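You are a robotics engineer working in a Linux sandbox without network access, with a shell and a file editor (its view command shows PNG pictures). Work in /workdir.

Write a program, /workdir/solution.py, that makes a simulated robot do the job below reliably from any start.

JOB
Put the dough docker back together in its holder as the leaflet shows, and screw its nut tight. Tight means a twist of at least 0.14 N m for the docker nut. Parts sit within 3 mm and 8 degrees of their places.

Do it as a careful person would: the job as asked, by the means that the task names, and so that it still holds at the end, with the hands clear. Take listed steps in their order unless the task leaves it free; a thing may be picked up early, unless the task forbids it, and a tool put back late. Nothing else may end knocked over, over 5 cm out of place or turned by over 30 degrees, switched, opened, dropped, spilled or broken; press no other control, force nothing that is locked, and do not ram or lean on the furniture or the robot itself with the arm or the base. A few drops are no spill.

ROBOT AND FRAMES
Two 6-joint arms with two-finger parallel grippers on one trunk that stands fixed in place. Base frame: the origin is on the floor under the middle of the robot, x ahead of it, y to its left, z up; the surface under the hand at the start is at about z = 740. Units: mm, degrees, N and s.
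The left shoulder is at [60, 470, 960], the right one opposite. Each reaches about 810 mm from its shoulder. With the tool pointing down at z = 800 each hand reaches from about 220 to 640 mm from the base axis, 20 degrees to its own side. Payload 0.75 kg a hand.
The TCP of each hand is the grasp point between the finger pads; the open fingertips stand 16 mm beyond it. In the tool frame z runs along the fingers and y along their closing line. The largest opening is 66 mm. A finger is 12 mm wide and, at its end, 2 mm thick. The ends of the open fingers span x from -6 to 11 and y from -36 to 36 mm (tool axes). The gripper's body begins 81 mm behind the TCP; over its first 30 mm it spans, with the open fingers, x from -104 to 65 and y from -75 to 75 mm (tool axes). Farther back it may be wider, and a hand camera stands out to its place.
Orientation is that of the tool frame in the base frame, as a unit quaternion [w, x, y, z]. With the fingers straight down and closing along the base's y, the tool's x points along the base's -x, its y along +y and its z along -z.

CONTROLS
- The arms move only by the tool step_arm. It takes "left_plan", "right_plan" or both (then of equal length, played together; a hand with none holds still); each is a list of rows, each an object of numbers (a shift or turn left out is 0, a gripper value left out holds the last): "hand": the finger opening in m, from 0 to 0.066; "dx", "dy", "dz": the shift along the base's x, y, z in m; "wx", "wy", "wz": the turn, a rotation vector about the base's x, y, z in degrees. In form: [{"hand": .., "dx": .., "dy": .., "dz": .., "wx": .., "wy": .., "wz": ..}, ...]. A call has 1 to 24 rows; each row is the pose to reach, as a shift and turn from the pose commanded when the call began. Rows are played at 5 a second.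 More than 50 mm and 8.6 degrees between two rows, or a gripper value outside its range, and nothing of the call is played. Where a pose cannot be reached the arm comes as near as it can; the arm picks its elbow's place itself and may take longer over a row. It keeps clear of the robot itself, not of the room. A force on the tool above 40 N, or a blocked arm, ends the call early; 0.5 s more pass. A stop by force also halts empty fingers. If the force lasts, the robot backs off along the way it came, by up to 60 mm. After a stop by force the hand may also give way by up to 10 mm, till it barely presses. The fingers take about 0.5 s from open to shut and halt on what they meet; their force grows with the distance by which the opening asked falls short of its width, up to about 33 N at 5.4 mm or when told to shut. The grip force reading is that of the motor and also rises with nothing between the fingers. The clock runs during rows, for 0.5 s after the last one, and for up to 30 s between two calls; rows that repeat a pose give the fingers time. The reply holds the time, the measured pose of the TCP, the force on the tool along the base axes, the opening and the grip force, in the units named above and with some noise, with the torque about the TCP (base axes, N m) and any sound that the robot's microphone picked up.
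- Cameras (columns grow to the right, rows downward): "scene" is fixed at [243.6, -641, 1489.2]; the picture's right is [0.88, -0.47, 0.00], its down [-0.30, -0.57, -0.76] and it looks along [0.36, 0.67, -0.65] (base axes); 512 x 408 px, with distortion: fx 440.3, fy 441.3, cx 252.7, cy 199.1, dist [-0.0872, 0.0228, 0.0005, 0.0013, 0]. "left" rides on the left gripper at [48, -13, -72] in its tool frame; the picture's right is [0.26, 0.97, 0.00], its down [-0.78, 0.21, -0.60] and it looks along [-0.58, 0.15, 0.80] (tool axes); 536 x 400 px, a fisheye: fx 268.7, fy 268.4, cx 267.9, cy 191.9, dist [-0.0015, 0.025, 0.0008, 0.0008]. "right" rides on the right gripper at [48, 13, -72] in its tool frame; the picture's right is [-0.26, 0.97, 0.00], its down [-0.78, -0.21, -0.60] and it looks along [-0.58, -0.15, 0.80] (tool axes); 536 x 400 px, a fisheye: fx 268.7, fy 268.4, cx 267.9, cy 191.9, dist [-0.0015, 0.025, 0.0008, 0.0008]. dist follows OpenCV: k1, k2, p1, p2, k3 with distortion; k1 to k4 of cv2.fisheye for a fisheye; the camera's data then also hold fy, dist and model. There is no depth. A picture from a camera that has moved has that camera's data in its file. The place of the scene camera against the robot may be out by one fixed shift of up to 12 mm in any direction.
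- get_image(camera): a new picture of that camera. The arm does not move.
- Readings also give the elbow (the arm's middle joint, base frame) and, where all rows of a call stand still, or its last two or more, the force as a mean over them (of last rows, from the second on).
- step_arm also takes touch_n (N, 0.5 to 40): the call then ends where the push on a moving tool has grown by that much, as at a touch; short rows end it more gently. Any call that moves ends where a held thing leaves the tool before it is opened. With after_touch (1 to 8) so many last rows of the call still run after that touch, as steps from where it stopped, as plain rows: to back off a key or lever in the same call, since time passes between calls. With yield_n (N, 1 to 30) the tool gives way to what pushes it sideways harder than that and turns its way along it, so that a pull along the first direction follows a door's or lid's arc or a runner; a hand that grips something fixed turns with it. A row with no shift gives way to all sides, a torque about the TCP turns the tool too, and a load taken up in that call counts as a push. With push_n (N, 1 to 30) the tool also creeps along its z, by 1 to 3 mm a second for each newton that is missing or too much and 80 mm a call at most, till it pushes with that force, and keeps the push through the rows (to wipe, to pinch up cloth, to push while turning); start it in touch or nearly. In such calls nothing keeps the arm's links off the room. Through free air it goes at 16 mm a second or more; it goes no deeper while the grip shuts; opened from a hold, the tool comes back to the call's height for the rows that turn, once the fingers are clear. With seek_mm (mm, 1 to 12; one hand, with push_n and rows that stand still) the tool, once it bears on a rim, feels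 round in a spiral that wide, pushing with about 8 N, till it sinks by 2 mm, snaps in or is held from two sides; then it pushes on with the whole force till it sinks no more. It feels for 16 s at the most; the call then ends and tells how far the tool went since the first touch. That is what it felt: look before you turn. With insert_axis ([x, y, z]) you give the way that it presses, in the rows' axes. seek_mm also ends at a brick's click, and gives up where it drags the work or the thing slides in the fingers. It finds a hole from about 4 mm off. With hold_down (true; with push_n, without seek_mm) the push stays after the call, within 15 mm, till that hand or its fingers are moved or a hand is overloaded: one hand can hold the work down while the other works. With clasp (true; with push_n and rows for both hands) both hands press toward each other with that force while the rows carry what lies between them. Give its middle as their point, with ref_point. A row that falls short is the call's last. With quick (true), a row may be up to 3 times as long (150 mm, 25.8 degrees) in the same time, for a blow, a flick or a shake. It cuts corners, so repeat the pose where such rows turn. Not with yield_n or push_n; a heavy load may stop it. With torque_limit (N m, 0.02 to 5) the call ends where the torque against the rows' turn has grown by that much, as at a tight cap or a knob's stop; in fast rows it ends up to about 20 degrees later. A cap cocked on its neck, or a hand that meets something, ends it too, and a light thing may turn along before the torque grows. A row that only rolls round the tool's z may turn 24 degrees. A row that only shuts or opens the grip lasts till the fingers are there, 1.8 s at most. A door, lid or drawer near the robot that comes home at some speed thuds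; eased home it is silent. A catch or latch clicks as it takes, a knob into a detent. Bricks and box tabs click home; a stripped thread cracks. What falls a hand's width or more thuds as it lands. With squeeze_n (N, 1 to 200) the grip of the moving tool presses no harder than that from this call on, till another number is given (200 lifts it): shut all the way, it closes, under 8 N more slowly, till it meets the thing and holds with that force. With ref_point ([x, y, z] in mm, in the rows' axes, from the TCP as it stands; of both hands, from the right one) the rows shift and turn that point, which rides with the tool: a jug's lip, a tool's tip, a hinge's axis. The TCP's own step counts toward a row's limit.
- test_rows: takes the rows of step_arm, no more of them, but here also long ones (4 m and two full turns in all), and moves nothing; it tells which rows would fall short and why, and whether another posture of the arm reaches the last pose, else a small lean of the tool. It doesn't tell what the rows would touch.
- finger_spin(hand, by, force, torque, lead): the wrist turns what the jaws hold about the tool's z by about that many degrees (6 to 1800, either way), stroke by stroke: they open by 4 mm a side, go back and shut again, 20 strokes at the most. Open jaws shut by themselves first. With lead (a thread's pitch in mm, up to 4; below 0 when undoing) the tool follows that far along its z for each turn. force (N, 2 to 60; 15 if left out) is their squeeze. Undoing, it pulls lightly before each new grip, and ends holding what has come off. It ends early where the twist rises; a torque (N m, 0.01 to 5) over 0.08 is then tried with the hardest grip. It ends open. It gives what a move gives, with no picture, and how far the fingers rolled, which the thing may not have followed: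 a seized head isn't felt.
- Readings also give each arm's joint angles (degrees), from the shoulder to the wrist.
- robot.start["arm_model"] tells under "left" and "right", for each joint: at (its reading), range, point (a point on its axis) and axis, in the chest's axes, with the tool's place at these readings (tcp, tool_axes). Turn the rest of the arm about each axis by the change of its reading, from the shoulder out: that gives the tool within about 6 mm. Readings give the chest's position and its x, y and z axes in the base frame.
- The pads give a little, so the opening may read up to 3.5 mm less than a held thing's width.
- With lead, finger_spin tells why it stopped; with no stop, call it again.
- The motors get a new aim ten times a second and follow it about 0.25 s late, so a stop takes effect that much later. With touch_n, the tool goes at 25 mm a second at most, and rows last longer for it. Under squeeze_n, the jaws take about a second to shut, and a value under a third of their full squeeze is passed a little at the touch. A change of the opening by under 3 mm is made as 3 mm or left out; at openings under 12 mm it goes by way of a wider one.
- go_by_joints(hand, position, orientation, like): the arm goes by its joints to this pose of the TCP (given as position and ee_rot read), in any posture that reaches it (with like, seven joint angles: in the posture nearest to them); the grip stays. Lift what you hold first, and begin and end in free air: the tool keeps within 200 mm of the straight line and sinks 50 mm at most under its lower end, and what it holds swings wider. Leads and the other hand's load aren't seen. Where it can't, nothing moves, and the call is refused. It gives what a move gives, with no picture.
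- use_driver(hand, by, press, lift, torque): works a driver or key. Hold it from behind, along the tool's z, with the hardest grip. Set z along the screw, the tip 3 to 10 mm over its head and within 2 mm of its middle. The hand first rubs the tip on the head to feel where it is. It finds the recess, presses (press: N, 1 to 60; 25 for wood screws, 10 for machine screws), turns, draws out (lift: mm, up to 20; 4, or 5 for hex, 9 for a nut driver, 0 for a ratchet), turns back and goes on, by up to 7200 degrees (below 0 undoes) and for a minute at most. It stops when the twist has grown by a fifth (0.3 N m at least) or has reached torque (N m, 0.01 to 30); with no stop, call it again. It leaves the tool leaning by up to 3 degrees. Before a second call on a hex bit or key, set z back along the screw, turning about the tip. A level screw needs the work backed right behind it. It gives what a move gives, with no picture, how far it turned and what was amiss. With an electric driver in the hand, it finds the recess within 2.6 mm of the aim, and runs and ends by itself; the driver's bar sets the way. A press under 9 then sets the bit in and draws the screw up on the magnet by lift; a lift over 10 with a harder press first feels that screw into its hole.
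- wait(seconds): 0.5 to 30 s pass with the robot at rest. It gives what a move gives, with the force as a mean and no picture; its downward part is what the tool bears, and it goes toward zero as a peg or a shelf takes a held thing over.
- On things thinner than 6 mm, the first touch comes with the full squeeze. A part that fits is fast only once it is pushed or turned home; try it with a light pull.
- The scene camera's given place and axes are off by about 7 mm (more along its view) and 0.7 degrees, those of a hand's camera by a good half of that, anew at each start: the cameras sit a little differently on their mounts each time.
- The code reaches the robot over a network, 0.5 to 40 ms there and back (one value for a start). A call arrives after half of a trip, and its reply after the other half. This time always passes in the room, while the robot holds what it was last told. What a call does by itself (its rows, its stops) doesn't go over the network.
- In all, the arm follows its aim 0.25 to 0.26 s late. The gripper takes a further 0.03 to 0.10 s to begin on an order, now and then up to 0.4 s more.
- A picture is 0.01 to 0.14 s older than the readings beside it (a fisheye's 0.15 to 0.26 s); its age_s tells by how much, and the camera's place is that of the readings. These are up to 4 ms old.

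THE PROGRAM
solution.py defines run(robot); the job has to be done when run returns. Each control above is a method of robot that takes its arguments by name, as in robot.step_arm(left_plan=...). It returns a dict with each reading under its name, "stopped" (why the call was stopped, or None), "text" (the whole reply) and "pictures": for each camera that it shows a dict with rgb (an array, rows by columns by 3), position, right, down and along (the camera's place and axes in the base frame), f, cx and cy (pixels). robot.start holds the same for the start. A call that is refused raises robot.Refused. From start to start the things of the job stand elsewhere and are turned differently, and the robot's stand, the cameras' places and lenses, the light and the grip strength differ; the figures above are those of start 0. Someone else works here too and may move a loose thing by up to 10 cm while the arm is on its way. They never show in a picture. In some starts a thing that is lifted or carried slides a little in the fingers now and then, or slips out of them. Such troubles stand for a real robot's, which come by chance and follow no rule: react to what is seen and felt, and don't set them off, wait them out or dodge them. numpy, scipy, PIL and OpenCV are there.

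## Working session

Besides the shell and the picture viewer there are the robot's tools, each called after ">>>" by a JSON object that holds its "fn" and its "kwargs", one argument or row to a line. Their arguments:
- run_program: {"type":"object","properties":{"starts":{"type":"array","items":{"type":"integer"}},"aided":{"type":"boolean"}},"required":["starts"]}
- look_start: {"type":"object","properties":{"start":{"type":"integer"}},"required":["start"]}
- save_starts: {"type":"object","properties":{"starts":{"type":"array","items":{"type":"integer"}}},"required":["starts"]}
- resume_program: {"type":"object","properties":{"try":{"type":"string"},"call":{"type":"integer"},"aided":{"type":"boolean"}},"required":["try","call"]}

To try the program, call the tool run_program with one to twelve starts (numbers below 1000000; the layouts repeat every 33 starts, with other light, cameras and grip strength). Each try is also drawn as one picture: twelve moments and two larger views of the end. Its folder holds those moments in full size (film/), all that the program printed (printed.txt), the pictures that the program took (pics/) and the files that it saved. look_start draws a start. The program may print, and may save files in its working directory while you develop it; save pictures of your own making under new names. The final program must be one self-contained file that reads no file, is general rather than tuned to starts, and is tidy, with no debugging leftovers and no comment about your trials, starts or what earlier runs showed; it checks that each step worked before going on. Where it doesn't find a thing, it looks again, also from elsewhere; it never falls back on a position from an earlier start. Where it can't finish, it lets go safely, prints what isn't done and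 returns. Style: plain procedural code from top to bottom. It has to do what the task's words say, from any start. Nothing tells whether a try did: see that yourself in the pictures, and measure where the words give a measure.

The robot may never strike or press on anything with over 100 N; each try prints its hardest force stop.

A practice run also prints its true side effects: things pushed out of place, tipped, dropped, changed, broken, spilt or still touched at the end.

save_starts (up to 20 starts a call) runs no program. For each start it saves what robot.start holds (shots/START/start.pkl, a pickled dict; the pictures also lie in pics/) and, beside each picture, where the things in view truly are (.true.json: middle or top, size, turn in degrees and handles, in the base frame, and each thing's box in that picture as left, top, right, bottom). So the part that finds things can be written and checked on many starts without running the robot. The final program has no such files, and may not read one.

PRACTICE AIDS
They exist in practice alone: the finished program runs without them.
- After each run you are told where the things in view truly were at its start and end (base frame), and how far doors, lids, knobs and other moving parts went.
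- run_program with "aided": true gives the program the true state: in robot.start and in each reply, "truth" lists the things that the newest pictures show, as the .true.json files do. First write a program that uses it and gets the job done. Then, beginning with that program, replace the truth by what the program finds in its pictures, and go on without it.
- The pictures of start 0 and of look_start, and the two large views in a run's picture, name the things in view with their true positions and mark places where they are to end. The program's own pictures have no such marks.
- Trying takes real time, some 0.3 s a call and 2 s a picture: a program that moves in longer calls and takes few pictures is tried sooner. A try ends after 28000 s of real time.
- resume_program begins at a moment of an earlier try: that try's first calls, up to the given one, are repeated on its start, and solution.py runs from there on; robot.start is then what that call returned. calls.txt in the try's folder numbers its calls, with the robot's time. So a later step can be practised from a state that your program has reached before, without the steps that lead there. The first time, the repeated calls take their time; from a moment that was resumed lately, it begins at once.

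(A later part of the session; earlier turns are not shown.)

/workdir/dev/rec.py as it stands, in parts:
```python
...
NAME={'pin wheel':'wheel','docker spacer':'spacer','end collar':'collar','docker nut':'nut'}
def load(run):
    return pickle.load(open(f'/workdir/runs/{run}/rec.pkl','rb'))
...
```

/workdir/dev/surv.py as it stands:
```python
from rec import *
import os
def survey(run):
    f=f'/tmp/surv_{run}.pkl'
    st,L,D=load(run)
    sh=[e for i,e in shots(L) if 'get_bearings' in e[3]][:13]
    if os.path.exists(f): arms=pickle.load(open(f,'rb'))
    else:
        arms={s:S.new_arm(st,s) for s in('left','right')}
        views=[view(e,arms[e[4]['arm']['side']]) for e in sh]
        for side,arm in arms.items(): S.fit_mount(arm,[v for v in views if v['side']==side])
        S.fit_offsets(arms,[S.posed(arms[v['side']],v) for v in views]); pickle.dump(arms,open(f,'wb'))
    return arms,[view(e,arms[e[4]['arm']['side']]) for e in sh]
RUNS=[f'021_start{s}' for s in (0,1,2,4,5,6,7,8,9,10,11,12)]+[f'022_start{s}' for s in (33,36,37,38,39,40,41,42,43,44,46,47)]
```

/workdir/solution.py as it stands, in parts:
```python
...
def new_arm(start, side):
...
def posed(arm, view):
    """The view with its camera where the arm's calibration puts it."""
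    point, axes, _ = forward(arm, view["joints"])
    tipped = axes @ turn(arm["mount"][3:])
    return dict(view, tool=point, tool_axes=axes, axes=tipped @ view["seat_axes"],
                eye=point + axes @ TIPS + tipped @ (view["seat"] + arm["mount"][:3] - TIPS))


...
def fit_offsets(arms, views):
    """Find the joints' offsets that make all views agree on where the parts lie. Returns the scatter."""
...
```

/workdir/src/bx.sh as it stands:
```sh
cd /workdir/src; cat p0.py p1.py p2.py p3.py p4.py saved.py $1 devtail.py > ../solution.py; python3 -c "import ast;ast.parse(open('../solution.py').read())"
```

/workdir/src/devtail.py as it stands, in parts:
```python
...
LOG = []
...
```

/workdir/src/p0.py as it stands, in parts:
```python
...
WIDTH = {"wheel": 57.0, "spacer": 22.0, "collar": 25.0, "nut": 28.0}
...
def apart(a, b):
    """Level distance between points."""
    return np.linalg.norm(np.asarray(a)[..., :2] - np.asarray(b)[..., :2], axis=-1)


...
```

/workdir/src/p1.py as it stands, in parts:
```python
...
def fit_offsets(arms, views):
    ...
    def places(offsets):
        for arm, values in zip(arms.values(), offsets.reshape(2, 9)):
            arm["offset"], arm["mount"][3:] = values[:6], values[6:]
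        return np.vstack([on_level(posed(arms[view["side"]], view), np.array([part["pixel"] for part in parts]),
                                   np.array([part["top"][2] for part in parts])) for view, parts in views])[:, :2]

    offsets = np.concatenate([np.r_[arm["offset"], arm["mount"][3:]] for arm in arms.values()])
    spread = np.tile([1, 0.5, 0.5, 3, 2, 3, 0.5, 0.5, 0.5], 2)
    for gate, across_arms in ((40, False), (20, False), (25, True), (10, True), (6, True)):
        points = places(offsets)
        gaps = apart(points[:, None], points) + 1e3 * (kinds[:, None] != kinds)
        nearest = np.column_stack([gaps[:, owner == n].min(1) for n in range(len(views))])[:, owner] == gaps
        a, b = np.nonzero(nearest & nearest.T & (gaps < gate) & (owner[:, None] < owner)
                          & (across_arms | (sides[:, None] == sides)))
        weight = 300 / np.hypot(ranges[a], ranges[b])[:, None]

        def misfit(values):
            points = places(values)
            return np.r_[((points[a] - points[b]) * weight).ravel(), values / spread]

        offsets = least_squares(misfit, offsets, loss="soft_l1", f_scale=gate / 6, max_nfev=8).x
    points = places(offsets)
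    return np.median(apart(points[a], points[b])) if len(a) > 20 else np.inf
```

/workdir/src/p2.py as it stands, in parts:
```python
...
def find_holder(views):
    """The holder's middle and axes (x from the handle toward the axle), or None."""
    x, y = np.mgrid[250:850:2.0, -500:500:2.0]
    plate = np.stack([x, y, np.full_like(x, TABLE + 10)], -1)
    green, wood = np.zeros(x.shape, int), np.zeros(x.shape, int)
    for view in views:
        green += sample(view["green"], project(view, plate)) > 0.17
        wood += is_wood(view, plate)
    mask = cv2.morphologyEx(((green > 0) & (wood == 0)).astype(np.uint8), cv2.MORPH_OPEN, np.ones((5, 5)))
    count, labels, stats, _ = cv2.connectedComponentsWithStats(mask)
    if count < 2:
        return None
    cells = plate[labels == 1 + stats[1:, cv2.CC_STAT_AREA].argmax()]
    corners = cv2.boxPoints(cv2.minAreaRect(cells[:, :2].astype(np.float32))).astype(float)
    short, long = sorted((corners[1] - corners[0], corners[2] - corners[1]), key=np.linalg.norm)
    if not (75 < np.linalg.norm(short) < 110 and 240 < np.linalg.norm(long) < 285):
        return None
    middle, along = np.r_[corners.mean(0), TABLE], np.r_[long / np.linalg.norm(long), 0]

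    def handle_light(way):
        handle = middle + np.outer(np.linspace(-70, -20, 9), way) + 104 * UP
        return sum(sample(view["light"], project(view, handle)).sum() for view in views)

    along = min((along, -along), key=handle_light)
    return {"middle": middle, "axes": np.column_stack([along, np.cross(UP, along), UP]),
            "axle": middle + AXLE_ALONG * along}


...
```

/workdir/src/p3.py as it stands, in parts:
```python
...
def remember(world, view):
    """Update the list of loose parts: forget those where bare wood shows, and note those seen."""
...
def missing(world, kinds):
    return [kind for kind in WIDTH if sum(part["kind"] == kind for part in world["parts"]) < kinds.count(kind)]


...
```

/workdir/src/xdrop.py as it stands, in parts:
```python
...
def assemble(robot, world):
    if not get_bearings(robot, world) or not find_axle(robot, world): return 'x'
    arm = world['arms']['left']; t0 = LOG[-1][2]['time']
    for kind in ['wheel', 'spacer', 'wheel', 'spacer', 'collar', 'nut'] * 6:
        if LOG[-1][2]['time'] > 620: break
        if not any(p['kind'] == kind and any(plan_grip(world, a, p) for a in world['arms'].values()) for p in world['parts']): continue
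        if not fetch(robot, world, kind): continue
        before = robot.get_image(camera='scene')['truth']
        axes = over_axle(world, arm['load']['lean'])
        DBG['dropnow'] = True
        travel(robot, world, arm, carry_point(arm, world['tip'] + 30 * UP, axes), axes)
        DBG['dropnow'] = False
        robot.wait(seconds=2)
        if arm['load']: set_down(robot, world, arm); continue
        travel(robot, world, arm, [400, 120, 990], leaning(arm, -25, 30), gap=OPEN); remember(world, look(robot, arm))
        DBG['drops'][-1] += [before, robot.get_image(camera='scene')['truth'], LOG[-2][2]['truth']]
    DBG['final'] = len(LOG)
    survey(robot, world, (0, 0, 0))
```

View /workdir/pics/a.png

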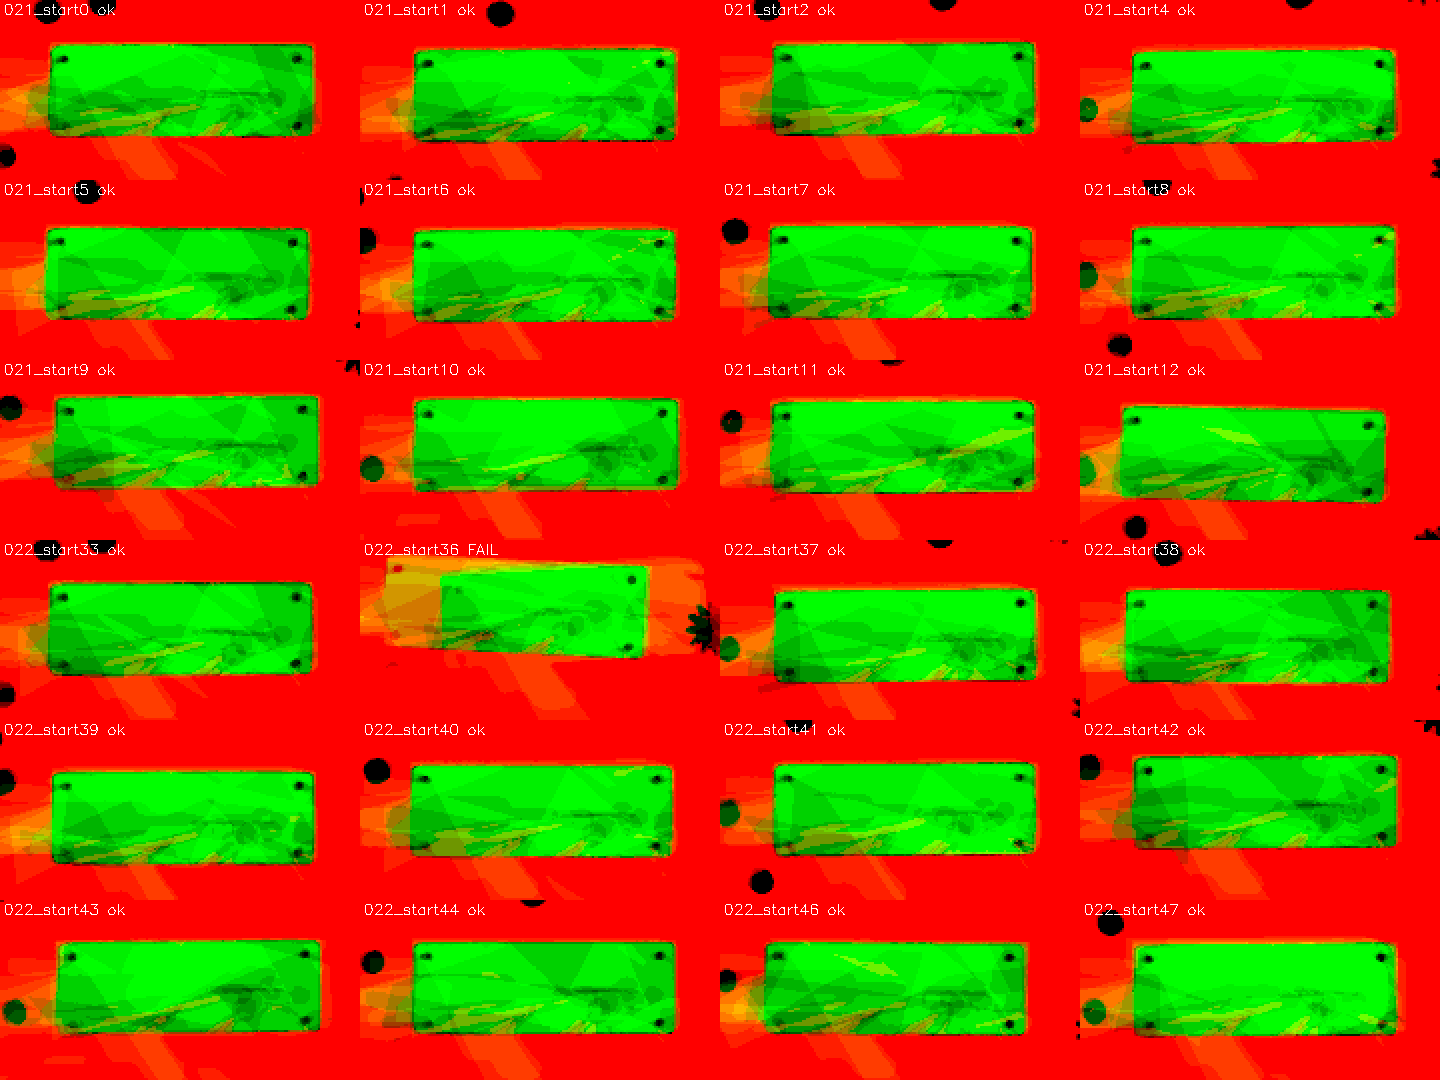

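```bash
cd /workdir/src; python3 - <<'E'
p=open('p1.py').read()
old=p[p.index('    for gate, across_arms in'):p.index('        gaps = apart(points[:, None]')]
new='''    for gate, across_arms in ((40, False), (20, False), (25, True), (10, True), (6, True)):
        points = places(offsets)
        steps = (points[:, None] - points)[(sides[:, None] < sides) & (kinds[:, None] == kinds)]
        if gate == 25 and len(steps):       # the most common step from the right arm's places to the left's
            votes = (apart(steps[:, None], steps) < 12).sum(1) * (np.linalg.norm(steps, axis=1) < 130)
            points[sides == "right"] += steps[votes.argmax()]
'''
p=p.replace(old,new)
open('p1.py','w').write(p)
p=open('p2.py').read()
p=p.replace("((green > 0) & (wood == 0)).astype","(green > 3 * wood).astype")
open('p2.py','w').write(p)
p=open('xdrop.py').read()
p=p.replace("; t0 = LOG[-1][2]['time']","").replace("if LOG[-1][2]['time'] > 620: break","if max(e[2].get('time', 0) for e in LOG) > 560: break")
open('xdrop.py','w').write(p)
E
sh bx.sh xdrop.py; cd ../dev; mkdir -p /tmp/old; mv /tmp/surv_*.pkl /tmp/old/; cat > an32.py <<'E'
from surv import *
from multiprocessing import Pool
def one(run):
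    arms,views=survey(run); h=S.find_holder(views); old=pickle.load(open(f'/tmp/old/surv_{run}.pkl','rb'))
    w={'parts':[],'holder':h}
    if h:
        for v in views: S.remember(w,v)
    return '%s %s missing %s n%d L%s R%s change %.1f'%(run,h and h['middle'],S.missing(w,S.ORDER),len(w['parts']),arms['left']['offset'],arms['right']['offset'],max(np.abs(arms[s]['offset']-old[s]['offset']).max() for s in arms))
with Pool(2) as p: print('\n'.join(p.map(one,RUNS)))
E
python3 an32.py
```

```text
021_start0 [569.  -6. 740.] missing [] n11 L[-0.5 -0.3  0.6  1.2 -1.  -0.7] R[ 0.4  0.5 -0.6 -1.2  0.9  2.8] change 0.0
021_start1 [574.3   2.1 740. ] missing [] n11 L[-0.4  0.7 -0.9  0.   0.5  2.2] R[ 0.1  0.9 -0.6  0.9 -2.   1.7] change 0.0
021_start2 [568.   -3.1 740. ] missing [] n11 L[-1.1  0.2 -0.1  2.3  1.6 -1.5] R[-0.1  0.5 -0.7  1.   0.1  0.4] change 0.0
021_start4 [576.   1. 740.] missing [] n11 L[-0.9  0.6 -0.7  1.4  0.  -2.5] R[-0.3 -0.  -0.1  1.9 -2.5  4.2] change 0.0
021_start5 [573.  -4. 740.] missing [] n11 L[-0.8  0.   0.1  3.2 -1.8 -1.2] R[ 1.7  0.6 -0.5 -5.9 -0.3 -1.3] change 0.0
021_start6 [575.   3. 740.] missing [] n11 L[-0.6 -0.1  0.2  1.  -1.1  2.2] R[-0.   0.3 -0.4  1.4 -2.  -1.5] change 0.0
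021_start7 [571.  -6. 740.] missing [] n11 L[-0.2  0.1  0.   0.9 -0.9 -1.8] R[-1.3  0.1 -0.1  3.5  0.3  1.5] change 0.0
021_start8 [572.   3. 740.] missing [] n11 L[-1.   0.1 -0.1  1.8  0.5 -1. ] R[-0.1  0.1  0.   0.8 -1.1 -2.2] change 0.0
021_start9 [561.  -1. 740.] missing [] n12 L[-0.2  0.3  0.1 -1.2  3.2 -0.1] R[ 0.8  0.3 -0.1 -0.7  1.1  3. ] change 0.0
021_start10 [563.   5. 740.] missing [] n11 L[ 1.5  0.6 -0.1 -5.5  1.2  7.8] R[ 2.   0.1  0.3 -3.4 -0.5  1. ] change 0.0
021_start11 [566.6   1.1 740. ] missing [] n11 L[ 0.9  0.4  0.  -2.7  0.5 -1.2] R[ 0.7  0.3  0.1 -1.  -0.2  3.7] change 0.0
021_start12 [573. -11. 740.] missing [] n11 L[ 1.   0.4 -0.5  0.  -3.3  2.1] R[ 0.7  0.4 -0.2 -4.6  1.  -1.2] change 0.0
022_start33 [568.  -6. 740.] missing [] n11 L[-0.3 -0.1  0.5  1.3 -0.8 -0. ] R[ 0.4  0.2 -0.4 -1.1  1.   3.1] change 0.0
022_start36 [576.   4. 740.] missing [] n11 L[-2.6 -0.3  0.1  4.4  0.8  0.4] R[-1.4  0.2 -0.5  5.1 -1.8 -0.1] change 3.9
022_start37 [574.4   4.  740. ] missing [] n11 L[-0.9  0.5 -0.6  1.4  0.2 -2.3] R[ 0.1  0.2 -0.4  1.6 -2.7  4.5] change 0.0
022_start38 [575.  -4. 740.] missing [] n11 L[-1.1 -0.1  0.1  3.5 -1.9 -1.2] R[ 1.5  0.5 -0.7 -5.7 -0.  -1.2] change 0.0
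022_start39 [577.   2. 740.] missing [] n11 L[-0.8  0.5 -0.6  1.1 -0.9  1.7] R[-0.2  0.3 -0.2  1.4 -2.1 -1.6] change 0.0
022_start40 [571.  -7. 740.] missing [] n11 L[-0.2  0.2 -0.   0.7 -0.8 -1.5] R[-1.2  0.3 -0.4  3.5  0.2  1. ] change 0.0
022_start41 [568.4   3.1 740. ] missing [] n11 L[-0.7  0.1  0.2  1.5  0.4 -0.7] R[ 0.1  0.5 -0.3  1.  -0.7 -2.6] change 0.0
022_start42 [561.  -1. 740.] missing [] n11 L[-0.   0.2 -0.  -1.2  3.3 -0. ] R[ 0.7  0.2  0.  -0.6  1.4  3.6] change 0.0
022_start43 [565.6   7.  740. ] missing [] n11 L[ 1.4  0.5  0.1 -5.7  0.9  7.6] R[ 2.1  0.4 -0.3 -3.5 -0.6  1. ] change 0.0
022_start44 [567.  -2. 740.] missing [] n11 L[ 0.6  0.4 -0.2 -2.4  0.7 -1.1] R[ 0.7  0.7 -0.5 -1.1  0.4  3.8] change 0.0
022_start46 [567. -11. 740.] missing [] n11 L[-1.4 -0.  -0.1  5.5 -0.4  4. ] R[-0.9  0.9 -1.1  1.2  3.1 -1.3] change 0.0
022_start47 [568.   4. 740.] missing [] n11 L[-0.3  0.   0.2 -0.5  0.7 -1.2] R[-0.9  0.1 -0.4  3.6  0.   5. ] change 0.0
```

```bash
cd /workdir/dev; mkdir -p /tmp/stress; cp ../solution.py /tmp/stress/solution.py; cat > an33.py <<'E'
import sys; sys.path.insert(0,'/tmp/stress'); import solution
from surv import *
rng=np.random.default_rng(1)
for rep in range(2):
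  for run in RUNS:
    arms0,views=survey(run); h0=S.find_holder(views)
    st,L,D=load(run); arms={s:S.new_arm(st,s) for s in('left','right')}
    err={s:rng.normal(size=6)*[2,0.7,0.7,4,3,4]+0 for s in arms}     # total offset becomes err
    for s in arms: arms[s]['mount'][:3]=arms0[s]['mount'][:3]
    vs=[S.posed(arms[v['side']],dict(v,joints=v['joints']+arms0[v['side']]['offset']-err[v['side']])) for v in views]
    sc=S.fit_offsets(arms,vs); vs=[S.posed(arms[v['side']],v) for v in vs]; h=S.find_holder(vs)
    w={'parts':[],'holder':h}
    if h:
        for v in vs: S.remember(w,v)
    print(run,'%.1f'%sc,h and h['middle']-h0['middle'],S.missing(w,S.ORDER),len(w['parts']),'err',err['left'],err['right'],'resid',arms['left']['offset']-err['left'],flush=True)
E
nohup nice python3 an33.py > /tmp/stress/out.txt 2>&1 &
```

```text
(no output)
```

>>> {"fn": "run_program", "kwargs": {
  "starts": [33,36,37,38,39,40,41,42,43,44,46,47],
  "aided": true
}}

```text
start 33: the program ran to its end; ended at 614 s after 396 calls; force stops 0; side effects: none; picture: runs/023_start33/film.png
truly, at the start (base frame, mm): pin wheel middle [366.0, 165.0, 747.0], turned -92.0 degrees; docker spacer middle [481.0, -79.0, 746.0], turned -116.0 degrees; pin wheel middle [455.0, 217.0, 747.0], turned -82.0 degrees; docker spacer middle [428.0, -136.0, 746.0], turned -67.0 degrees; pin wheel middle [549.0, 232.0, 747.0], turned -68.0 degrees; docker spacer middle [490.0, -133.0, 746.0], turned -85.0 degrees; pin wheel middle [645.0, 244.0, 747.0], turned -49.0 degrees; docker spacer middle [416.0, -190.0, 746.0], turned -70.0 degrees; pin wheel middle [679.0, 387.0, 747.0], turned -16.0 degrees; end collar middle [635.0, -178.0, 744.0], turned -83.0 degrees; docker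 nut middle [518.0, -279.0, 749.0], turned -98.0 degrees; docker frame middle [570.0, -18.0, 836.0], turned -90.0 degrees
truly, at the end (base frame, mm): pin wheel middle [395.0, 147.0, 747.0], turned -92.0 degrees; docker spacer middle [489.0, 64.0, 752.0], turned -55.0 degrees; pin wheel middle [470.0, 165.0, 747.0], turned -94.0 degrees; docker spacer middle [541.0, 70.0, 763.0], turned -97.0 degrees; pin wheel middle [513.0, 181.0, 747.0], turned -90.0 degrees; docker spacer middle [490.0, -133.0, 746.0], turned -85.0 degrees; pin wheel middle [482.0, 116.0, 749.0], turned 103.0 degrees; docker spacer middle [427.0, 83.0, 746.0], turned 93.0 degrees; pin wheel middle [560.0, 232.0, 747.0], turned -21.0 degrees; end collar middle [473.0, 69.0, 744.0], turned -86.0 degrees; docker nut middle [451.0, 92.0, 749.0], turned 166.0 degrees; docker frame middle [570.0, -18.0, 836.0], turned -90.0 degrees
The docker is assembled and its nut is tight.

start 36: the program ran to its end; ended at 606 s after 390 calls; force stops 0; side effects: none; picture: runs/023_start36/film.png
truly, at the start (base frame, mm): pin wheel middle [444.0, 196.0, 747.0], turned -112.0 degrees; docker spacer middle [442.0, 11.0, 746.0], turned -102.0 degrees; pin wheel middle [355.0, 263.0, 747.0], turned -74.0 degrees; docker spacer middle [434.0, -35.0, 746.0], turned -58.0 degrees; pin wheel middle [568.0, 276.0, 747.0], turned -90.0 degrees; docker spacer middle [377.0, -103.0, 746.0], turned -83.0 degrees; pin wheel middle [583.0, 199.0, 747.0], turned -52.0 degrees; docker spacer middle [425.0, -131.0, 746.0], turned -75.0 degrees; pin wheel middle [649.0, 377.0, 747.0], turned -48.0 degrees; end collar middle [619.0, -181.0, 744.0], turned -116.0 degrees; docker nut middle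 [566.0, -341.0, 749.0], turned -104.0 degrees; docker frame middle [570.0, -18.0, 836.0], turned -90.0 degrees
truly, at the end (base frame, mm): 
The docker is assembled and its nut is tight.

start 37: the program ran to its end; ended at 632 s after 396 calls; force stops 0; side effects: none; picture: runs/023_start37/film.png
truly, at the start (base frame, mm): pin wheel middle [451.0, 160.0, 747.0], turned -119.0 degrees; docker spacer middle [470.0, 36.0, 746.0], turned -59.0 degrees; pin wheel middle [461.0, 336.0, 747.0], turned -95.0 degrees; docker spacer middle [457.0, -166.0, 746.0], turned -100.0 degrees; pin wheel middle [559.0, 249.0, 747.0], turned -71.0 degrees; docker spacer middle [396.0, -145.0, 746.0], turned -70.0 degrees; pin wheel middle [647.0, 193.0, 747.0], turned -53.0 degrees; docker spacer middle [593.0, -239.0, 746.0], turned -113.0 degrees; pin wheel middle [685.0, 361.0, 747.0], turned -59.0 degrees; end collar middle [582.0, -179.0, 744.0], turned -91.0 degrees; docker nut middle [376.0, -233.0, 749.0], turned -101.0 degrees; docker frame middle [570.0, -18.0, 836.0], turned -90.0 degrees
truly, at the end (base frame, mm): pin wheel middle [456.0, 149.0, 747.0], turned -113.0 degrees; docker spacer middle [525.0, 139.0, 751.0], turned 173.0 degrees; pin wheel middle [532.0, 172.0, 751.0], turned -138.0 degrees; docker spacer middle [457.0, 32.0, 751.0], turned -9.0 degrees; pin wheel middle [497.0, 174.0, 751.0], turned -80.0 degrees; docker spacer middle [524.0, 76.0, 758.0], turned -99.0 degrees; pin wheel middle [574.0, 175.0, 747.0], turned -76.0 degrees; docker spacer middle [459.0, 60.0, 746.0], turned -79.0 degrees; pin wheel middle [494.0, 87.0, 747.0], turned -87.0 degrees; end collar middle [532.0, 105.0, 756.0], turned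 154.0 degrees; docker nut middle [488.0, 54.0, 754.0], turned -1.0 degrees; docker frame middle [570.0, -18.0, 836.0], turned -90.0 degrees
The docker is assembled and its nut is tight.

start 38: the program ran to its end; ended at 611 s after 395 calls; force stops 0; side effects: none; picture: runs/023_start38/film.png
truly, at the start (base frame, mm): pin wheel middle [379.0, 169.0, 747.0], turned -94.0 degrees; docker spacer middle [425.0, -61.0, 746.0], turned -94.0 degrees; pin wheel middle [426.0, 303.0, 747.0], turned -107.0 degrees; docker spacer middle [487.0, -90.0, 746.0], turned -84.0 degrees; pin wheel middle [525.0, 273.0, 747.0], turned -76.0 degrees; docker spacer middle [509.0, -270.0, 746.0], turned -99.0 degrees; pin wheel middle [620.0, 206.0, 747.0], turned -57.0 degrees; docker spacer middle [626.0, -199.0, 746.0], turned -97.0 degrees; pin wheel middle [555.0, 364.0, 747.0], turned 5.0 degrees; end collar middle [707.0, -217.0, 744.0], turned -103.0 degrees; docker nut middle [398.0, -285.0, 749.0], turned -110.0 degrees; docker frame middle [570.0, -18.0, 836.0], turned -90.0 degrees
truly, at the end (base frame, mm): pin wheel middle [495.0, 29.0, 747.0], turned 53.0 degrees; docker spacer middle [447.0, 73.0, 746.0], turned -108.0 degrees; pin wheel middle [558.0, 166.0, 747.0], turned -87.0 degrees; docker spacer middle [475.0, 74.0, 746.0], turned -111.0 degrees; pin wheel middle [506.0, 241.0, 747.0], turned -81.0 degrees; docker spacer middle [461.0, 49.0, 746.0], turned -65.0 degrees; pin wheel middle [469.0, 61.0, 759.0], turned -162.0 degrees; docker spacer middle [428.0, 42.0, 746.0], turned -75.0 degrees; pin wheel middle [547.0, 217.0, 747.0], turned -56.0 degrees; end collar middle [308.0, 137.0, 744.0], turned -162.0 degrees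; docker nut middle [449.0, 108.0, 749.0], turned -89.0 degrees; docker frame middle [570.0, -18.0, 836.0], turned -90.0 degrees; leaflet middle [838.0, 140.0, 873.0], turned -77.0 degrees
The docker is assembled and its nut is tight.

start 39: the program ran to its end; ended at 632 s after 409 calls; force stops 0; side effects: none; picture: runs/023_start39/film.png
truly, at the start (base frame, mm): pin wheel middle [431.0, 187.0, 747.0], turned -71.0 degrees; docker spacer middle [533.0, -182.0, 746.0], turned -96.0 degrees; pin wheel middle [463.0, 286.0, 747.0], turned -39.0 degrees; docker spacer middle [443.0, -97.0, 746.0], turned -55.0 degrees; pin wheel middle [558.0, 223.0, 747.0], turned -69.0 degrees; docker spacer middle [417.0, -196.0, 746.0], turned -88.0 degrees; pin wheel middle [652.0, 258.0, 747.0], turned -36.0 degrees; docker spacer middle [489.0, -194.0, 746.0], turned -72.0 degrees; pin wheel middle [694.0, 379.0, 747.0], turned 4.0 degrees; end collar middle [671.0, -201.0, 744.0], turned -117.0 degrees; docker nut middle [624.0, -320.0, 749.0], turned -58.0 degrees; docker frame middle [570.0, -18.0, 836.0], turned -90.0 degrees
truly, at the end (base frame, mm): pin wheel middle [489.0, 152.0, 747.0], turned -45.0 degrees; docker spacer middle [533.0, -182.0, 746.0], turned -96.0 degrees; pin wheel middle [479.0, 226.0, 747.0], turned -55.0 degrees; docker spacer middle [428.0, 16.0, 751.0], turned -136.0 degrees; pin wheel middle [377.0, 123.0, 747.0], turned -101.0 degrees; docker spacer middle [495.0, 107.0, 746.0], turned -78.0 degrees; pin wheel middle [454.0, 99.0, 747.0], turned 52.0 degrees; docker spacer middle [504.0, 66.0, 751.0], turned -57.0 degrees; pin wheel middle [550.0, 163.0, 747.0], turned -33.0 degrees; end collar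 middle [483.0, 66.0, 744.0], turned -93.0 degrees; docker nut middle [538.0, 61.0, 763.0], turned -47.0 degrees; docker frame middle [570.0, -18.0, 836.0], turned -90.0 degrees; leaflet middle [832.0, 70.0, 873.0], turned -87.0 degrees
The docker is assembled and its nut is tight.

start 40: the program ran to its end; ended at 622 s after 408 calls; force stops 0; side effects: none; picture: runs/023_start40/film.png
truly, at the start (base frame, mm): pin wheel middle [396.0, 86.0, 747.0], turned -105.0 degrees; docker spacer middle [445.0, -54.0, 746.0], turned -66.0 degrees; pin wheel middle [442.0, 227.0, 747.0], turned -83.0 degrees; docker spacer middle [530.0, -166.0, 746.0], turned -117.0 degrees; pin wheel middle [551.0, 229.0, 747.0], turned -87.0 degrees; docker spacer middle [356.0, -111.0, 746.0], turned -59.0 degrees; pin wheel middle [674.0, 224.0, 747.0], turned -41.0 degrees; docker spacer middle [460.0, -133.0, 746.0], turned -55.0 degrees; pin wheel middle [550.0, 362.0, 747.0], turned -6.0 degrees; end collar middle [714.0, -196.0, 744.0], turned -67.0 degrees; docker nut middle [605.0, -332.0, 749.0], turned -86.0 degrees; docker frame middle [570.0, -18.0, 836.0], turned -90.0 degrees
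truly, at the end (base frame, mm): pin wheel middle [442.0, 94.0, 747.0], turned -92.0 degrees; docker spacer middle [537.0, 94.0, 758.0], turned -97.0 degrees; pin wheel middle [480.0, 108.0, 751.0], turned -102.0 degrees; docker spacer middle [530.0, -166.0, 746.0], turned -117.0 degrees; pin wheel middle [486.0, 163.0, 747.0], turned -84.0 degrees; docker spacer middle [513.0, 43.0, 751.0], turned -6.0 degrees; pin wheel middle [599.0, 185.0, 747.0], turned -54.0 degrees; docker spacer middle [452.0, 134.0, 746.0], turned -171.0 degrees; pin wheel middle [558.0, 211.0, 749.0], turned -1.0 degrees; end collar middle [512.0, 76.0, 744.0], turned -15.0 degrees; docker nut middle [566.0, 248.0, 749.0], turned 40.0 degrees; docker frame middle [570.0, -18.0, 836.0], turned -90.0 degrees
The docker is assembled and its nut is tight.

start 41: the program ran to its end; ended at 599 s after 380 calls; force stops 0; side effects: none; picture: runs/023_start41/film.png
truly, at the start (base frame, mm): pin wheel middle [394.0, 153.0, 747.0], turned -81.0 degrees; docker spacer middle [572.0, -179.0, 746.0], turned -74.0 degrees; pin wheel middle [424.0, 351.0, 747.0], turned -98.0 degrees; docker spacer middle [479.0, -106.0, 746.0], turned -113.0 degrees; pin wheel middle [542.0, 266.0, 747.0], turned -86.0 degrees; docker spacer middle [460.0, -181.0, 746.0], turned -101.0 degrees; pin wheel middle [635.0, 255.0, 747.0], turned -47.0 degrees; docker spacer middle [432.0, -96.0, 746.0], turned -75.0 degrees; pin wheel middle [671.0, 389.0, 747.0], turned -34.0 degrees; end collar middle [643.0, -145.0, 744.0], turned -125.0 degrees; docker nut middle [525.0, -313.0, 749.0], turned -66.0 degrees; docker frame middle [570.0, -18.0, 836.0], turned -90.0 degrees
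truly, at the end (base frame, mm): pin wheel middle [501.0, -41.0, 750.0], turned 79.0 degrees; docker spacer middle [440.0, 29.0, 746.0], turned -58.0 degrees; pin wheel middle [478.0, 286.0, 747.0], turned -107.0 degrees; docker spacer middle [311.0, -441.0, 751.0], turned 73.0 degrees; pin wheel middle [523.0, 110.0, 762.0], turned -106.0 degrees; docker spacer middle [482.0, 133.0, 751.0], turned -108.0 degrees; pin wheel middle [472.0, 99.0, 747.0], turned -75.0 degrees; docker spacer middle [491.0, 61.0, 746.0], turned 52.0 degrees; pin wheel middle [505.0, 159.0, 750.0], turned -55.0 degrees; end collar middle [643.0, -145.0, 744.0], turned -125.0 degrees; docker nut middle [510.0, 123.0, 749.0], turned 167.0 degrees; docker frame middle [570.0, -18.0, 836.0], turned -90.0 degrees
The docker is assembled and its nut is tight.

start 42: the program ran to its end; ended at 634 s after 402 calls; force stops 0; side effects: none; picture: runs/023_start42/film.png
truly, at the start (base frame, mm): pin wheel middle [476.0, 174.0, 747.0], turned -63.0 degrees; docker spacer middle [422.0, 10.0, 746.0], turned -82.0 degrees; pin wheel middle [358.0, 297.0, 747.0], turned -49.0 degrees; docker spacer middle [381.0, -71.0, 746.0], turned -107.0 degrees; pin wheel middle [474.0, 262.0, 747.0], turned -88.0 degrees; docker spacer middle [598.0, -232.0, 746.0], turned -99.0 degrees; pin wheel middle [579.0, 221.0, 747.0], turned -82.0 degrees; docker spacer middle [534.0, -177.0, 746.0], turned -109.0 degrees; pin wheel middle [683.0, 353.0, 747.0], turned -26.0 degrees; end collar middle [661.0, -202.0, 744.0], turned -69.0 degrees; docker nut middle [380.0, -187.0, 749.0], turned -74.0 degrees; docker frame middle [570.0, -18.0, 836.0], turned -90.0 degrees
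truly, at the end (base frame, mm): pin wheel middle [488.0, 122.0, 747.0], turned -54.0 degrees; docker spacer middle [507.0, -14.0, 746.0], turned -7.0 degrees; pin wheel middle [446.0, 202.0, 752.0], turned -57.0 degrees; docker spacer middle [506.0, 37.0, 746.0], turned -4.0 degrees; pin wheel middle [480.0, 220.0, 747.0], turned -88.0 degrees; docker spacer middle [471.0, 75.0, 746.0], turned -60.0 degrees; pin wheel middle [445.0, 50.0, 749.0], turned -54.0 degrees; docker spacer middle [493.0, 77.0, 746.0], turned -94.0 degrees; pin wheel middle [467.0, 163.0, 747.0], turned -58.0 degrees; end collar middle [536.0, 81.0, 756.0], turned -33.0 degrees; docker nut middle [439.0, 11.0, 749.0], turned -57.0 degrees; docker frame middle [570.0, -18.0, 836.0], turned -90.0 degrees
The docker is assembled and its nut is tight.

start 43: the program ran to its end; ended at 703 s after 473 calls; force stops 0; side effects: docker nut on the floor; picture: runs/023_start43/film.png
truly, at the start (base frame, mm): pin wheel middle [424.0, 94.0, 747.0], turned -97.0 degrees; docker spacer middle [450.0, -32.0, 746.0], turned -77.0 degrees; pin wheel middle [351.0, 231.0, 747.0], turned -57.0 degrees; docker spacer middle [392.0, -102.0, 746.0], turned -98.0 degrees; pin wheel middle [450.0, 237.0, 747.0], turned -81.0 degrees; docker spacer middle [353.0, -148.0, 746.0], turned -77.0 degrees; pin wheel middle [555.0, 242.0, 747.0], turned -42.0 degrees; docker spacer middle [469.0, -190.0, 746.0], turned -75.0 degrees; pin wheel middle [728.0, 319.0, 747.0], turned -70.0 degrees; end collar middle [593.0, -174.0, 744.0], turned -119.0 degrees; docker nut middle [421.0, -262.0, 749.0], turned -72.0 degrees; docker frame middle [570.0, -18.0, 836.0], turned -90.0 degrees
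truly, at the end (base frame, mm): pin wheel middle [445.0, 113.0, 747.0], turned -71.0 degrees; docker spacer middle [482.0, 95.0, 746.0], turned -76.0 degrees; pin wheel middle [463.0, 158.0, 747.0], turned -20.0 degrees; docker spacer middle [509.0, 94.0, 751.0], turned -53.0 degrees; pin wheel middle [470.0, 206.0, 747.0], turned -100.0 degrees; docker spacer middle [471.0, 100.0, 757.0], turned -89.0 degrees; pin wheel middle [508.0, 144.0, 748.0], turned -56.0 degrees; docker spacer middle [463.0, 42.0, 746.0], turned -52.0 degrees; pin wheel middle [534.0, 179.0, 747.0], turned -121.0 degrees; end collar middle [464.0, 74.0, 744.0], turned -123.0 degrees; docker frame middle [570.0, -18.0, 836.0], turned -90.0 degrees; leaflet middle [816.0, 15.0, 873.0], turned -86.0 degrees
The docker is assembled and its nut is tight.

start 44: the program ran to its end; ended at 626 s after 397 calls; force stops 0; side effects: docker spacer on the floor; docker spacer on the floor; picture: runs/023_start44/film.png
truly, at the start (base frame, mm): pin wheel middle [422.0, 120.0, 747.0], turned -77.0 degrees; docker spacer middle [476.0, -11.0, 746.0], turned -86.0 degrees; pin wheel middle [398.0, 218.0, 747.0], turned -43.0 degrees; docker spacer middle [406.0, -25.0, 746.0], turned -73.0 degrees; pin wheel middle [495.0, 236.0, 747.0], turned -83.0 degrees; docker spacer middle [522.0, -271.0, 746.0], turned -70.0 degrees; pin wheel middle [590.0, 230.0, 747.0], turned -87.0 degrees; docker spacer middle [428.0, -227.0, 746.0], turned -125.0 degrees; pin wheel middle [608.0, 341.0, 747.0], turned -65.0 degrees; end collar middle [544.0, -173.0, 744.0], turned -67.0 degrees; docker nut middle [465.0, -309.0, 749.0], turned -95.0 degrees; docker frame middle [570.0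, -18.0, 836.0], turned -90.0 degrees
truly, at the end (base frame, mm): pin wheel middle [418.0, 121.0, 747.0], turned -77.0 degrees; pin wheel middle [465.0, 127.0, 747.0], turned -42.0 degrees; docker spacer middle [475.0, 70.0, 746.0], turned 144.0 degrees; pin wheel middle [479.0, 183.0, 747.0], turned -76.0 degrees; docker spacer middle [502.0, 142.0, 746.0], turned -86.0 degrees; pin wheel middle [521.0, 164.0, 750.0], turned -115.0 degrees; docker spacer middle [589.0, -2038.0, 11.0], turned 96.0 degrees; pin wheel middle [509.0, 231.0, 747.0], turned -66.0 degrees; end collar middle [500.0, 82.0, 744.0], turned 166.0 degrees; docker nut middle [495.0, 48.0, 751.0], turned -72.0 degrees; docker frame middle [570.0, -18.0, 836.0], turned -90.0 degrees
The docker is assembled and its nut is tight.

start 46: the program ran to its end; ended at 635 s after 408 calls; force stops 0; side effects: none; picture: runs/023_start46/film.png
truly, at the start (base frame, mm): pin wheel middle [369.0, 155.0, 747.0], turned -74.0 degrees; docker spacer middle [456.0, 43.0, 746.0], turned -125.0 degrees; pin wheel middle [389.0, 297.0, 747.0], turned -112.0 degrees; docker spacer middle [410.0, -47.0, 746.0], turned -68.0 degrees; pin wheel middle [484.0, 277.0, 747.0], turned -57.0 degrees; docker spacer middle [365.0, -173.0, 746.0], turned -121.0 degrees; pin wheel middle [611.0, 209.0, 747.0], turned -45.0 degrees; docker spacer middle [577.0, -251.0, 746.0], turned -58.0 degrees; pin wheel middle [586.0, 397.0, 747.0], turned -59.0 degrees; end collar middle [563.0, -172.0, 744.0], turned -102.0 degrees; docker nut middle [517.0, -296.0, 749.0], turned -105.0 degrees; docker frame middle [570.0, -18.0, 836.0], turned -90.0 degrees
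truly, at the end (base frame, mm): pin wheel middle [494.0, 100.0, 747.0], turned -52.0 degrees; docker spacer middle [400.0, 138.0, 746.0], turned 7.0 degrees; pin wheel middle [443.0, 136.0, 747.0], turned -16.0 degrees; docker spacer middle [479.0, 18.0, 746.0], turned -65.0 degrees; pin wheel middle [550.0, 192.0, 747.0], turned 115.0 degrees; docker spacer middle [504.0, 12.0, 751.0], turned 118.0 degrees; pin wheel middle [494.0, 150.0, 747.0], turned 160.0 degrees; docker spacer middle [430.0, 31.0, 751.0], turned 178.0 degrees; pin wheel middle [580.0, 235.0, 747.0], turned -78.0 degrees; end collar middle [448.0, 51.0, 744.0], turned -71.0 degrees; docker nut middle [500.0, 66.0, 752.0], turned -55.0 degrees; docker frame middle [570.0, -18.0, 836.0], turned -90.0 degrees
The docker is assembled and its nut is tight.

start 47: the program ran to its end; ended at 625 s after 394 calls; force stops 0; side effects: docker collar on the floor; picture: runs/023_start47/film.png
truly, at the start (base frame, mm): pin wheel middle [373.0, 185.0, 747.0], turned -58.0 degrees; docker spacer middle [501.0, -154.0, 746.0], turned -125.0 degrees; pin wheel middle [436.0, 293.0, 747.0], turned -58.0 degrees; docker spacer middle [463.0, -103.0, 746.0], turned -61.0 degrees; pin wheel middle [545.0, 218.0, 747.0], turned -86.0 degrees; docker spacer middle [504.0, -221.0, 746.0], turned -97.0 degrees; pin wheel middle [630.0, 242.0, 747.0], turned -38.0 degrees; docker spacer middle [666.0, -246.0, 746.0], turned -93.0 degrees; pin wheel middle [591.0, 373.0, 747.0], turned -4.0 degrees; end collar middle [592.0, -171.0, 744.0], turned -90.0 degrees; docker nut middle [378.0, -206.0, 749.0], turned -92.0 degrees; docker frame middle [570.0, -18.0, 836.0], turned -90.0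 degrees
truly, at the end (base frame, mm): pin wheel middle [381.0, 107.0, 747.0], turned -70.0 degrees; docker spacer middle [428.0, 104.0, 751.0], turned -69.0 degrees; pin wheel middle [465.0, 257.0, 747.0], turned -66.0 degrees; docker spacer middle [414.0, 93.0, 746.0], turned -37.0 degrees; pin wheel middle [486.0, 186.0, 747.0], turned -139.0 degrees; docker spacer middle [245.0, 210.0, 751.0], turned 51.0 degrees; pin wheel middle [583.0, 192.0, 747.0], turned -21.0 degrees; docker spacer middle [434.0, 30.0, 746.0], turned -59.0 degrees; pin wheel middle [552.0, 271.0, 747.0], turned -27.0 degrees; docker nut middle [486.0, 98.0, 749.0], turned -76.0 degrees; docker frame middle [570.0, -18.0, 836.0], turned -90.0 degrees
The docker is assembled and its nut is tight.
```

```bash
cd /workdir/dev; cat > an34.py <<'E'
from rec import *
import collections
cnt=collections.defaultdict(collections.Counter); byh=collections.defaultdict(collections.Counter)
for s in (33,36,37,38,39,40,41,42,43,44,46,47):
    st,L,D=load(f'023_start{s}')
    for d in D['drops']:
        if len(d)<6: continue
        kind,p,_,before,after,hand=d
        b=[t['centre'] for t in before if NAME.get(t['name'])==kind]
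        new=[t for t in after+hand if NAME.get(t['name'])==kind and all(np.linalg.norm(np.subtract(t['centre'],c))>4 for c in b)]
        if not new: cat='unseen'; t=None
        else:
            t=min(new,key=lambda t:S.apart(np.array(t['centre']),p)); c=np.array(t['centre']); tilt=min(t['tilt'],180-t['tilt'])
            onplate=abs(c[0]-570)<45 and abs(c[1])<131
            nearplate=abs(c[0]-570)<45+S.WIDTH[kind]/2+4 and abs(c[1])<131+S.WIDTH[kind]/2+4
            if S.apart(c,np.array([570,80]))<3: cat='axle'
            elif c[2]<700: cat='floor'
            else: cat=('flat' if tilt<6 else 'side' if tilt>80 else 'lean')+(' plate' if onplate else ' edge' if nearplate else '')
        cnt[kind][cat]+=1; byh[int((p[2]-740)//50*50)][cat.split()[0]]+=1
        if cat not in('flat','flat edge') : print(s,kind,p.round(),cat,t and (t['centre'],t['tilt']))
for k in cnt: print(k,sum(cnt[k].values()),dict(cnt[k]))
for k in sorted(byh): print(k,dict(byh[k]))
E
python3 an34.py; awk '{print $1,$2,$3,$4,$5,$6,$7,$8,$9}' /tmp/stress/out.txt | cut -c1-70
```

```text
33 wheel [488. 167. 936.] lean ([510.0, 180.0, 752.0], 19)
33 spacer [535. 103. 965.] lean plate ([530.0, 72.0, 762.0], 23)
33 wheel [544. 207. 920.] lean ([576.0, 226.0, 752.0], 21)
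33 spacer [535. 103. 964.] lean ([489.0, 64.0, 752.0], 44)
33 wheel [563.  82. 971.] lean ([482.0, 116.0, 749.0], 10)
36 nut [553.  98. 964.] flat plate ([536.0, 93.0, 761.0], 0)
36 spacer [567.  88. 966.] lean ([442.0, 236.0, 751.0], 37)
36 spacer [566.  87. 966.] side ([342.0, 389.0, 751.0], 90)
36 wheel [482. 166. 954.] unseen None
36 spacer [487.  55. 890.] unseen None
36 wheel [459. 162. 911.] unseen None
37 spacer [568.  84. 964.] flat plate ([533.0, 125.0, 758.0], 0)
37 wheel [553.  97. 973.] lean edge ([498.0, 87.0, 749.0], 9)
37 wheel [539. 108. 974.] lean ([532.0, 173.0, 751.0], 17)
37 spacer [539. 109. 964.] lean edge ([524.0, 76.0, 758.0], 14)
37 collar [553.  97. 965.] flat plate ([532.0, 105.0, 756.0], 180)
37 nut [519.  91. 932.] side ([488.0, 54.0, 754.0], 90)
37 wheel [475. 156. 972.] lean ([497.0, 174.0, 751.0], 16)
37 spacer [479.  63. 891.] side ([457.0, 32.0, 751.0], 90)
38 wheel [550.  88. 971.] lean ([486.0, 64.0, 759.0], 7)
39 spacer [531. 102. 946.] flat plate ([530.0, 93.0, 758.0], 0)
39 nut [567.  84. 965.] lean plate ([532.0, 107.0, 763.0], 24)
39 spacer [518.  88. 933.] lean ([504.0, 66.0, 751.0], 32)
39 spacer [449.  33. 869.] side ([428.0, 16.0, 751.0], 90)
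40 wheel [565.  82. 971.] lean edge ([499.0, 81.0, 749.0], 170)
40 spacer [565.  81. 966.] lean ([480.0, 113.0, 750.0], 155)
40 wheel [554. 198. 914.] lean ([557.0, 213.0, 750.0], 11)
40 spacer [524.  94. 950.] side edge ([513.0, 43.0, 751.0], 90)
40 spacer [550.  92. 966.] flat plate ([537.0, 94.0, 758.0], 0)
41 wheel [547.  93. 973.] lean edge ([501.0, -41.0, 750.0], 11)
41 nut [561.  84. 965.] lean ([500.0, 131.0, 755.0], 149)
41 spacer [562.  84. 965.] lean ([485.0, 132.0, 750.0], 151)
41 wheel [487. 141. 973.] lean edge ([507.0, 160.0, 750.0], 13)
41 spacer [536. 104. 966.] side ([311.0, -441.0, 751.0], 90)
41 wheel [548.  95. 972.] lean edge ([523.0, 110.0, 762.0], 14)
42 collar [546.  96. 965.] flat plate ([536.0, 81.0, 756.0], 0)
42 nut [446.  25. 879.] lean ([444.0, 4.0, 755.0], 147)
42 wheel [464.  93. 888.] lean ([445.0, 49.0, 749.0], 9)
43 nut [542. 104. 967.] floor ([-287.0, 773.0, 14.0], 90)
43 wheel [544. 103. 972.] lean ([484.0, 122.0, 750.0], 168)
43 wheel [454. 135. 918.] lean ([446.0, 114.0, 750.0], 10)
43 spacer [561.  88. 967.] side ([509.0, 94.0, 751.0], 90)
43 wheel [501. 169. 943.] lean edge ([504.0, 139.0, 751.0], 161)
44 spacer [528. 105. 964.] side ([472.0, 107.0, 751.0], 90)
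44 collar [501.  79. 920.] unseen None
44 nut [410.  77. 870.] unseen None
44 wheel [504. 170. 922.] unseen None
44 spacer [560.  83. 966.] unseen None
44 wheel [496. 176. 947.] unseen None
44 spacer [560.  82. 966.] unseen None
44 collar [484. 110. 896.] unseen None
44 nut [429.  75. 861.] unseen None
44 wheel [471. 162. 931.] unseen None
44 spacer [560.  83. 965.] unseen None
44 wheel [492. 159. 910.] unseen None
44 nut [502.  75. 919.] lean ([495.0, 48.0, 751.0], 42)
46 nut [507.  78. 937.] lean ([488.0, 63.0, 752.0], 49)
46 spacer [495.  67. 923.] side ([491.0, 38.0, 751.0], 90)
46 spacer [479.  55. 890.] side ([450.0, 30.0, 751.0], 90)
47 wheel [537. 186. 902.] lean ([579.0, 197.0, 751.0], 18)
47 collar [538. 107. 963.] floor ([1068.0, -290.0, 4.0], 180)
47 spacer [564.  87. 966.] side ([245.0, 210.0, 751.0], 90)
47 spacer [564.  86. 967.] side ([428.0, 104.0, 751.0], 90)
wheel 74 {'flat': 45, 'lean': 11, 'unseen': 6, 'lean edge': 6, 'flat edge': 6}
spacer 70 {'flat': 44, 'lean plate': 1, 'lean': 5, 'side': 10, 'unseen': 4, 'flat plate': 3, 'lean edge': 1, 'side edge': 1, 'flat edge': 1}
collar 19 {'flat': 13, 'flat plate': 2, 'flat edge': 1, 'unseen': 2, 'floor': 1}
nut 19 {'flat edge': 1, 'flat': 8, 'flat plate': 1, 'side': 1, 'lean plate': 1, 'lean': 4, 'floor': 1, 'unseen': 2}
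100 {'flat': 24, 'unseen': 3, 'side': 2, 'lean': 2}
150 {'lean': 8, 'flat': 48, 'unseen': 6, 'side': 3}
200 {'flat': 53, 'lean': 19, 'side': 7, 'unseen': 5, 'floor': 2}
021_start0 0.8 [2. 0. 0.] [] 11 err [
021_start1 1.3 [-0.3 -0.1 0. ] [] 11 err
021_start2 1.5 [0.3 1.2 0. ] [] 11 err
021_start4 0.9 [0. 0. 0.] [] 11 err [-1.
021_start5 1.2 [ 0.7 -0.9 0. ] [] 11
021_start6 0.9 [0. 0. 0.] [] 11 err [
021_start7 0.9 [ 0. -1. 0.] [] 11 err
021_start8 0.8 [ 0. -1. 0.] [] 11 err
021_start9 1.2 [-0.7 0.1 0. ] [] 11 err
021_start10 1.0 [0. 0. 0.] [] 11 err [
021_start11 0.9 [-0.6 -0.1 0. ] [] 11 err
021_start12 1.5 [1.3 0. 0. ] [] 11 err
022_start33 1.5 [0. 0. 0.] [] 11 err [
022_start36 1.1 [0. 1. 0.] [] 11 err [-2.4
022_start37 1.0 [0.7 0. 0. ] [] 11 err
022_start38 1.4 [-1. 1. 0.] [] 11 err [
022_start39 1.2 [ 0. -1. 0.] [] 11 err
022_start40 0.9 [-2. 1. 0.] [] 11 err [-1.3
022_start41 1.4 [-1.4 0.9 0. ] [] 11 err
022_start42 0.8 [-0.2 -1.9 0. ] [] 11 err
022_start43 1.3 [ 2.4 -2. 0. ] [] 11
022_start44 0.9 [-2. -1. 0.] [] 11 err [
022_start46 1.0 [-2. -1. 0.] [] 11 err [
022_start47 0.6 [ 0.7 -0.2 0. ] [] 11
021_start0 1.0 [0. 1. 0.] [] 11 err [-2.8
021_start1 1.4 [-0.3 -0.1 0. ] [] 11 err
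021_start2 1.3 [-1.4 -0. 0. ] [] 11 err
021_start4 0.9 [-0.4 2. 0. ] [] 11 err
021_start5 1.3 [-0. 1. 0.] [] 11 err [
021_start6 1.0 [1. 0. 0.] [] 11 err [-1.1
021_start7 0.9 [0. 0. 0.] [] 11 err [
021_start8 0.9 [-0.8 -0. 0. ] [] 11 err
021_start9 1.0 [-0.5 -0.9 0. ] [] 11 err
021_start10 1.1 [0. 0. 0.] [] 11 err [
021_start11 0.8 [0. 2. 0.] [] 11 err [
021_start12 1.4 [ 0.8 -1.6 0. ] [] 11
022_start33 1.1 [1. 0. 0.] [] 11 err [
022_start36 1.3 [0. 0. 0.] [] 11 err [
022_start37 1.1 [ 0.6 -0.9 0. ] [] 11
022_start38 1.4 [-1. 2. 0.] [] 11 err [-0.4
022_start39 1.0 [ 2. -3. 0.] [] 11 err
022_start40 1.4 [0. 0. 0.] [] 11 err [
022_start41 1.4 [-1.4 -0.1 0. ] [] 11 err
022_start42 0.7 [0. 0. 0.] [] 11 err [
022_start43 1.2 None ['wheel', 'spacer', 'collar', 'nut'] 0 err
022_start44 1.2 [-2. -1. 0.] [] 11 err [
022_start46 1.3 [ 1. -1. 0.] [] 11 err
022_start47 0.6 [1. 1. 0.] [] 11 err [-1.1
```

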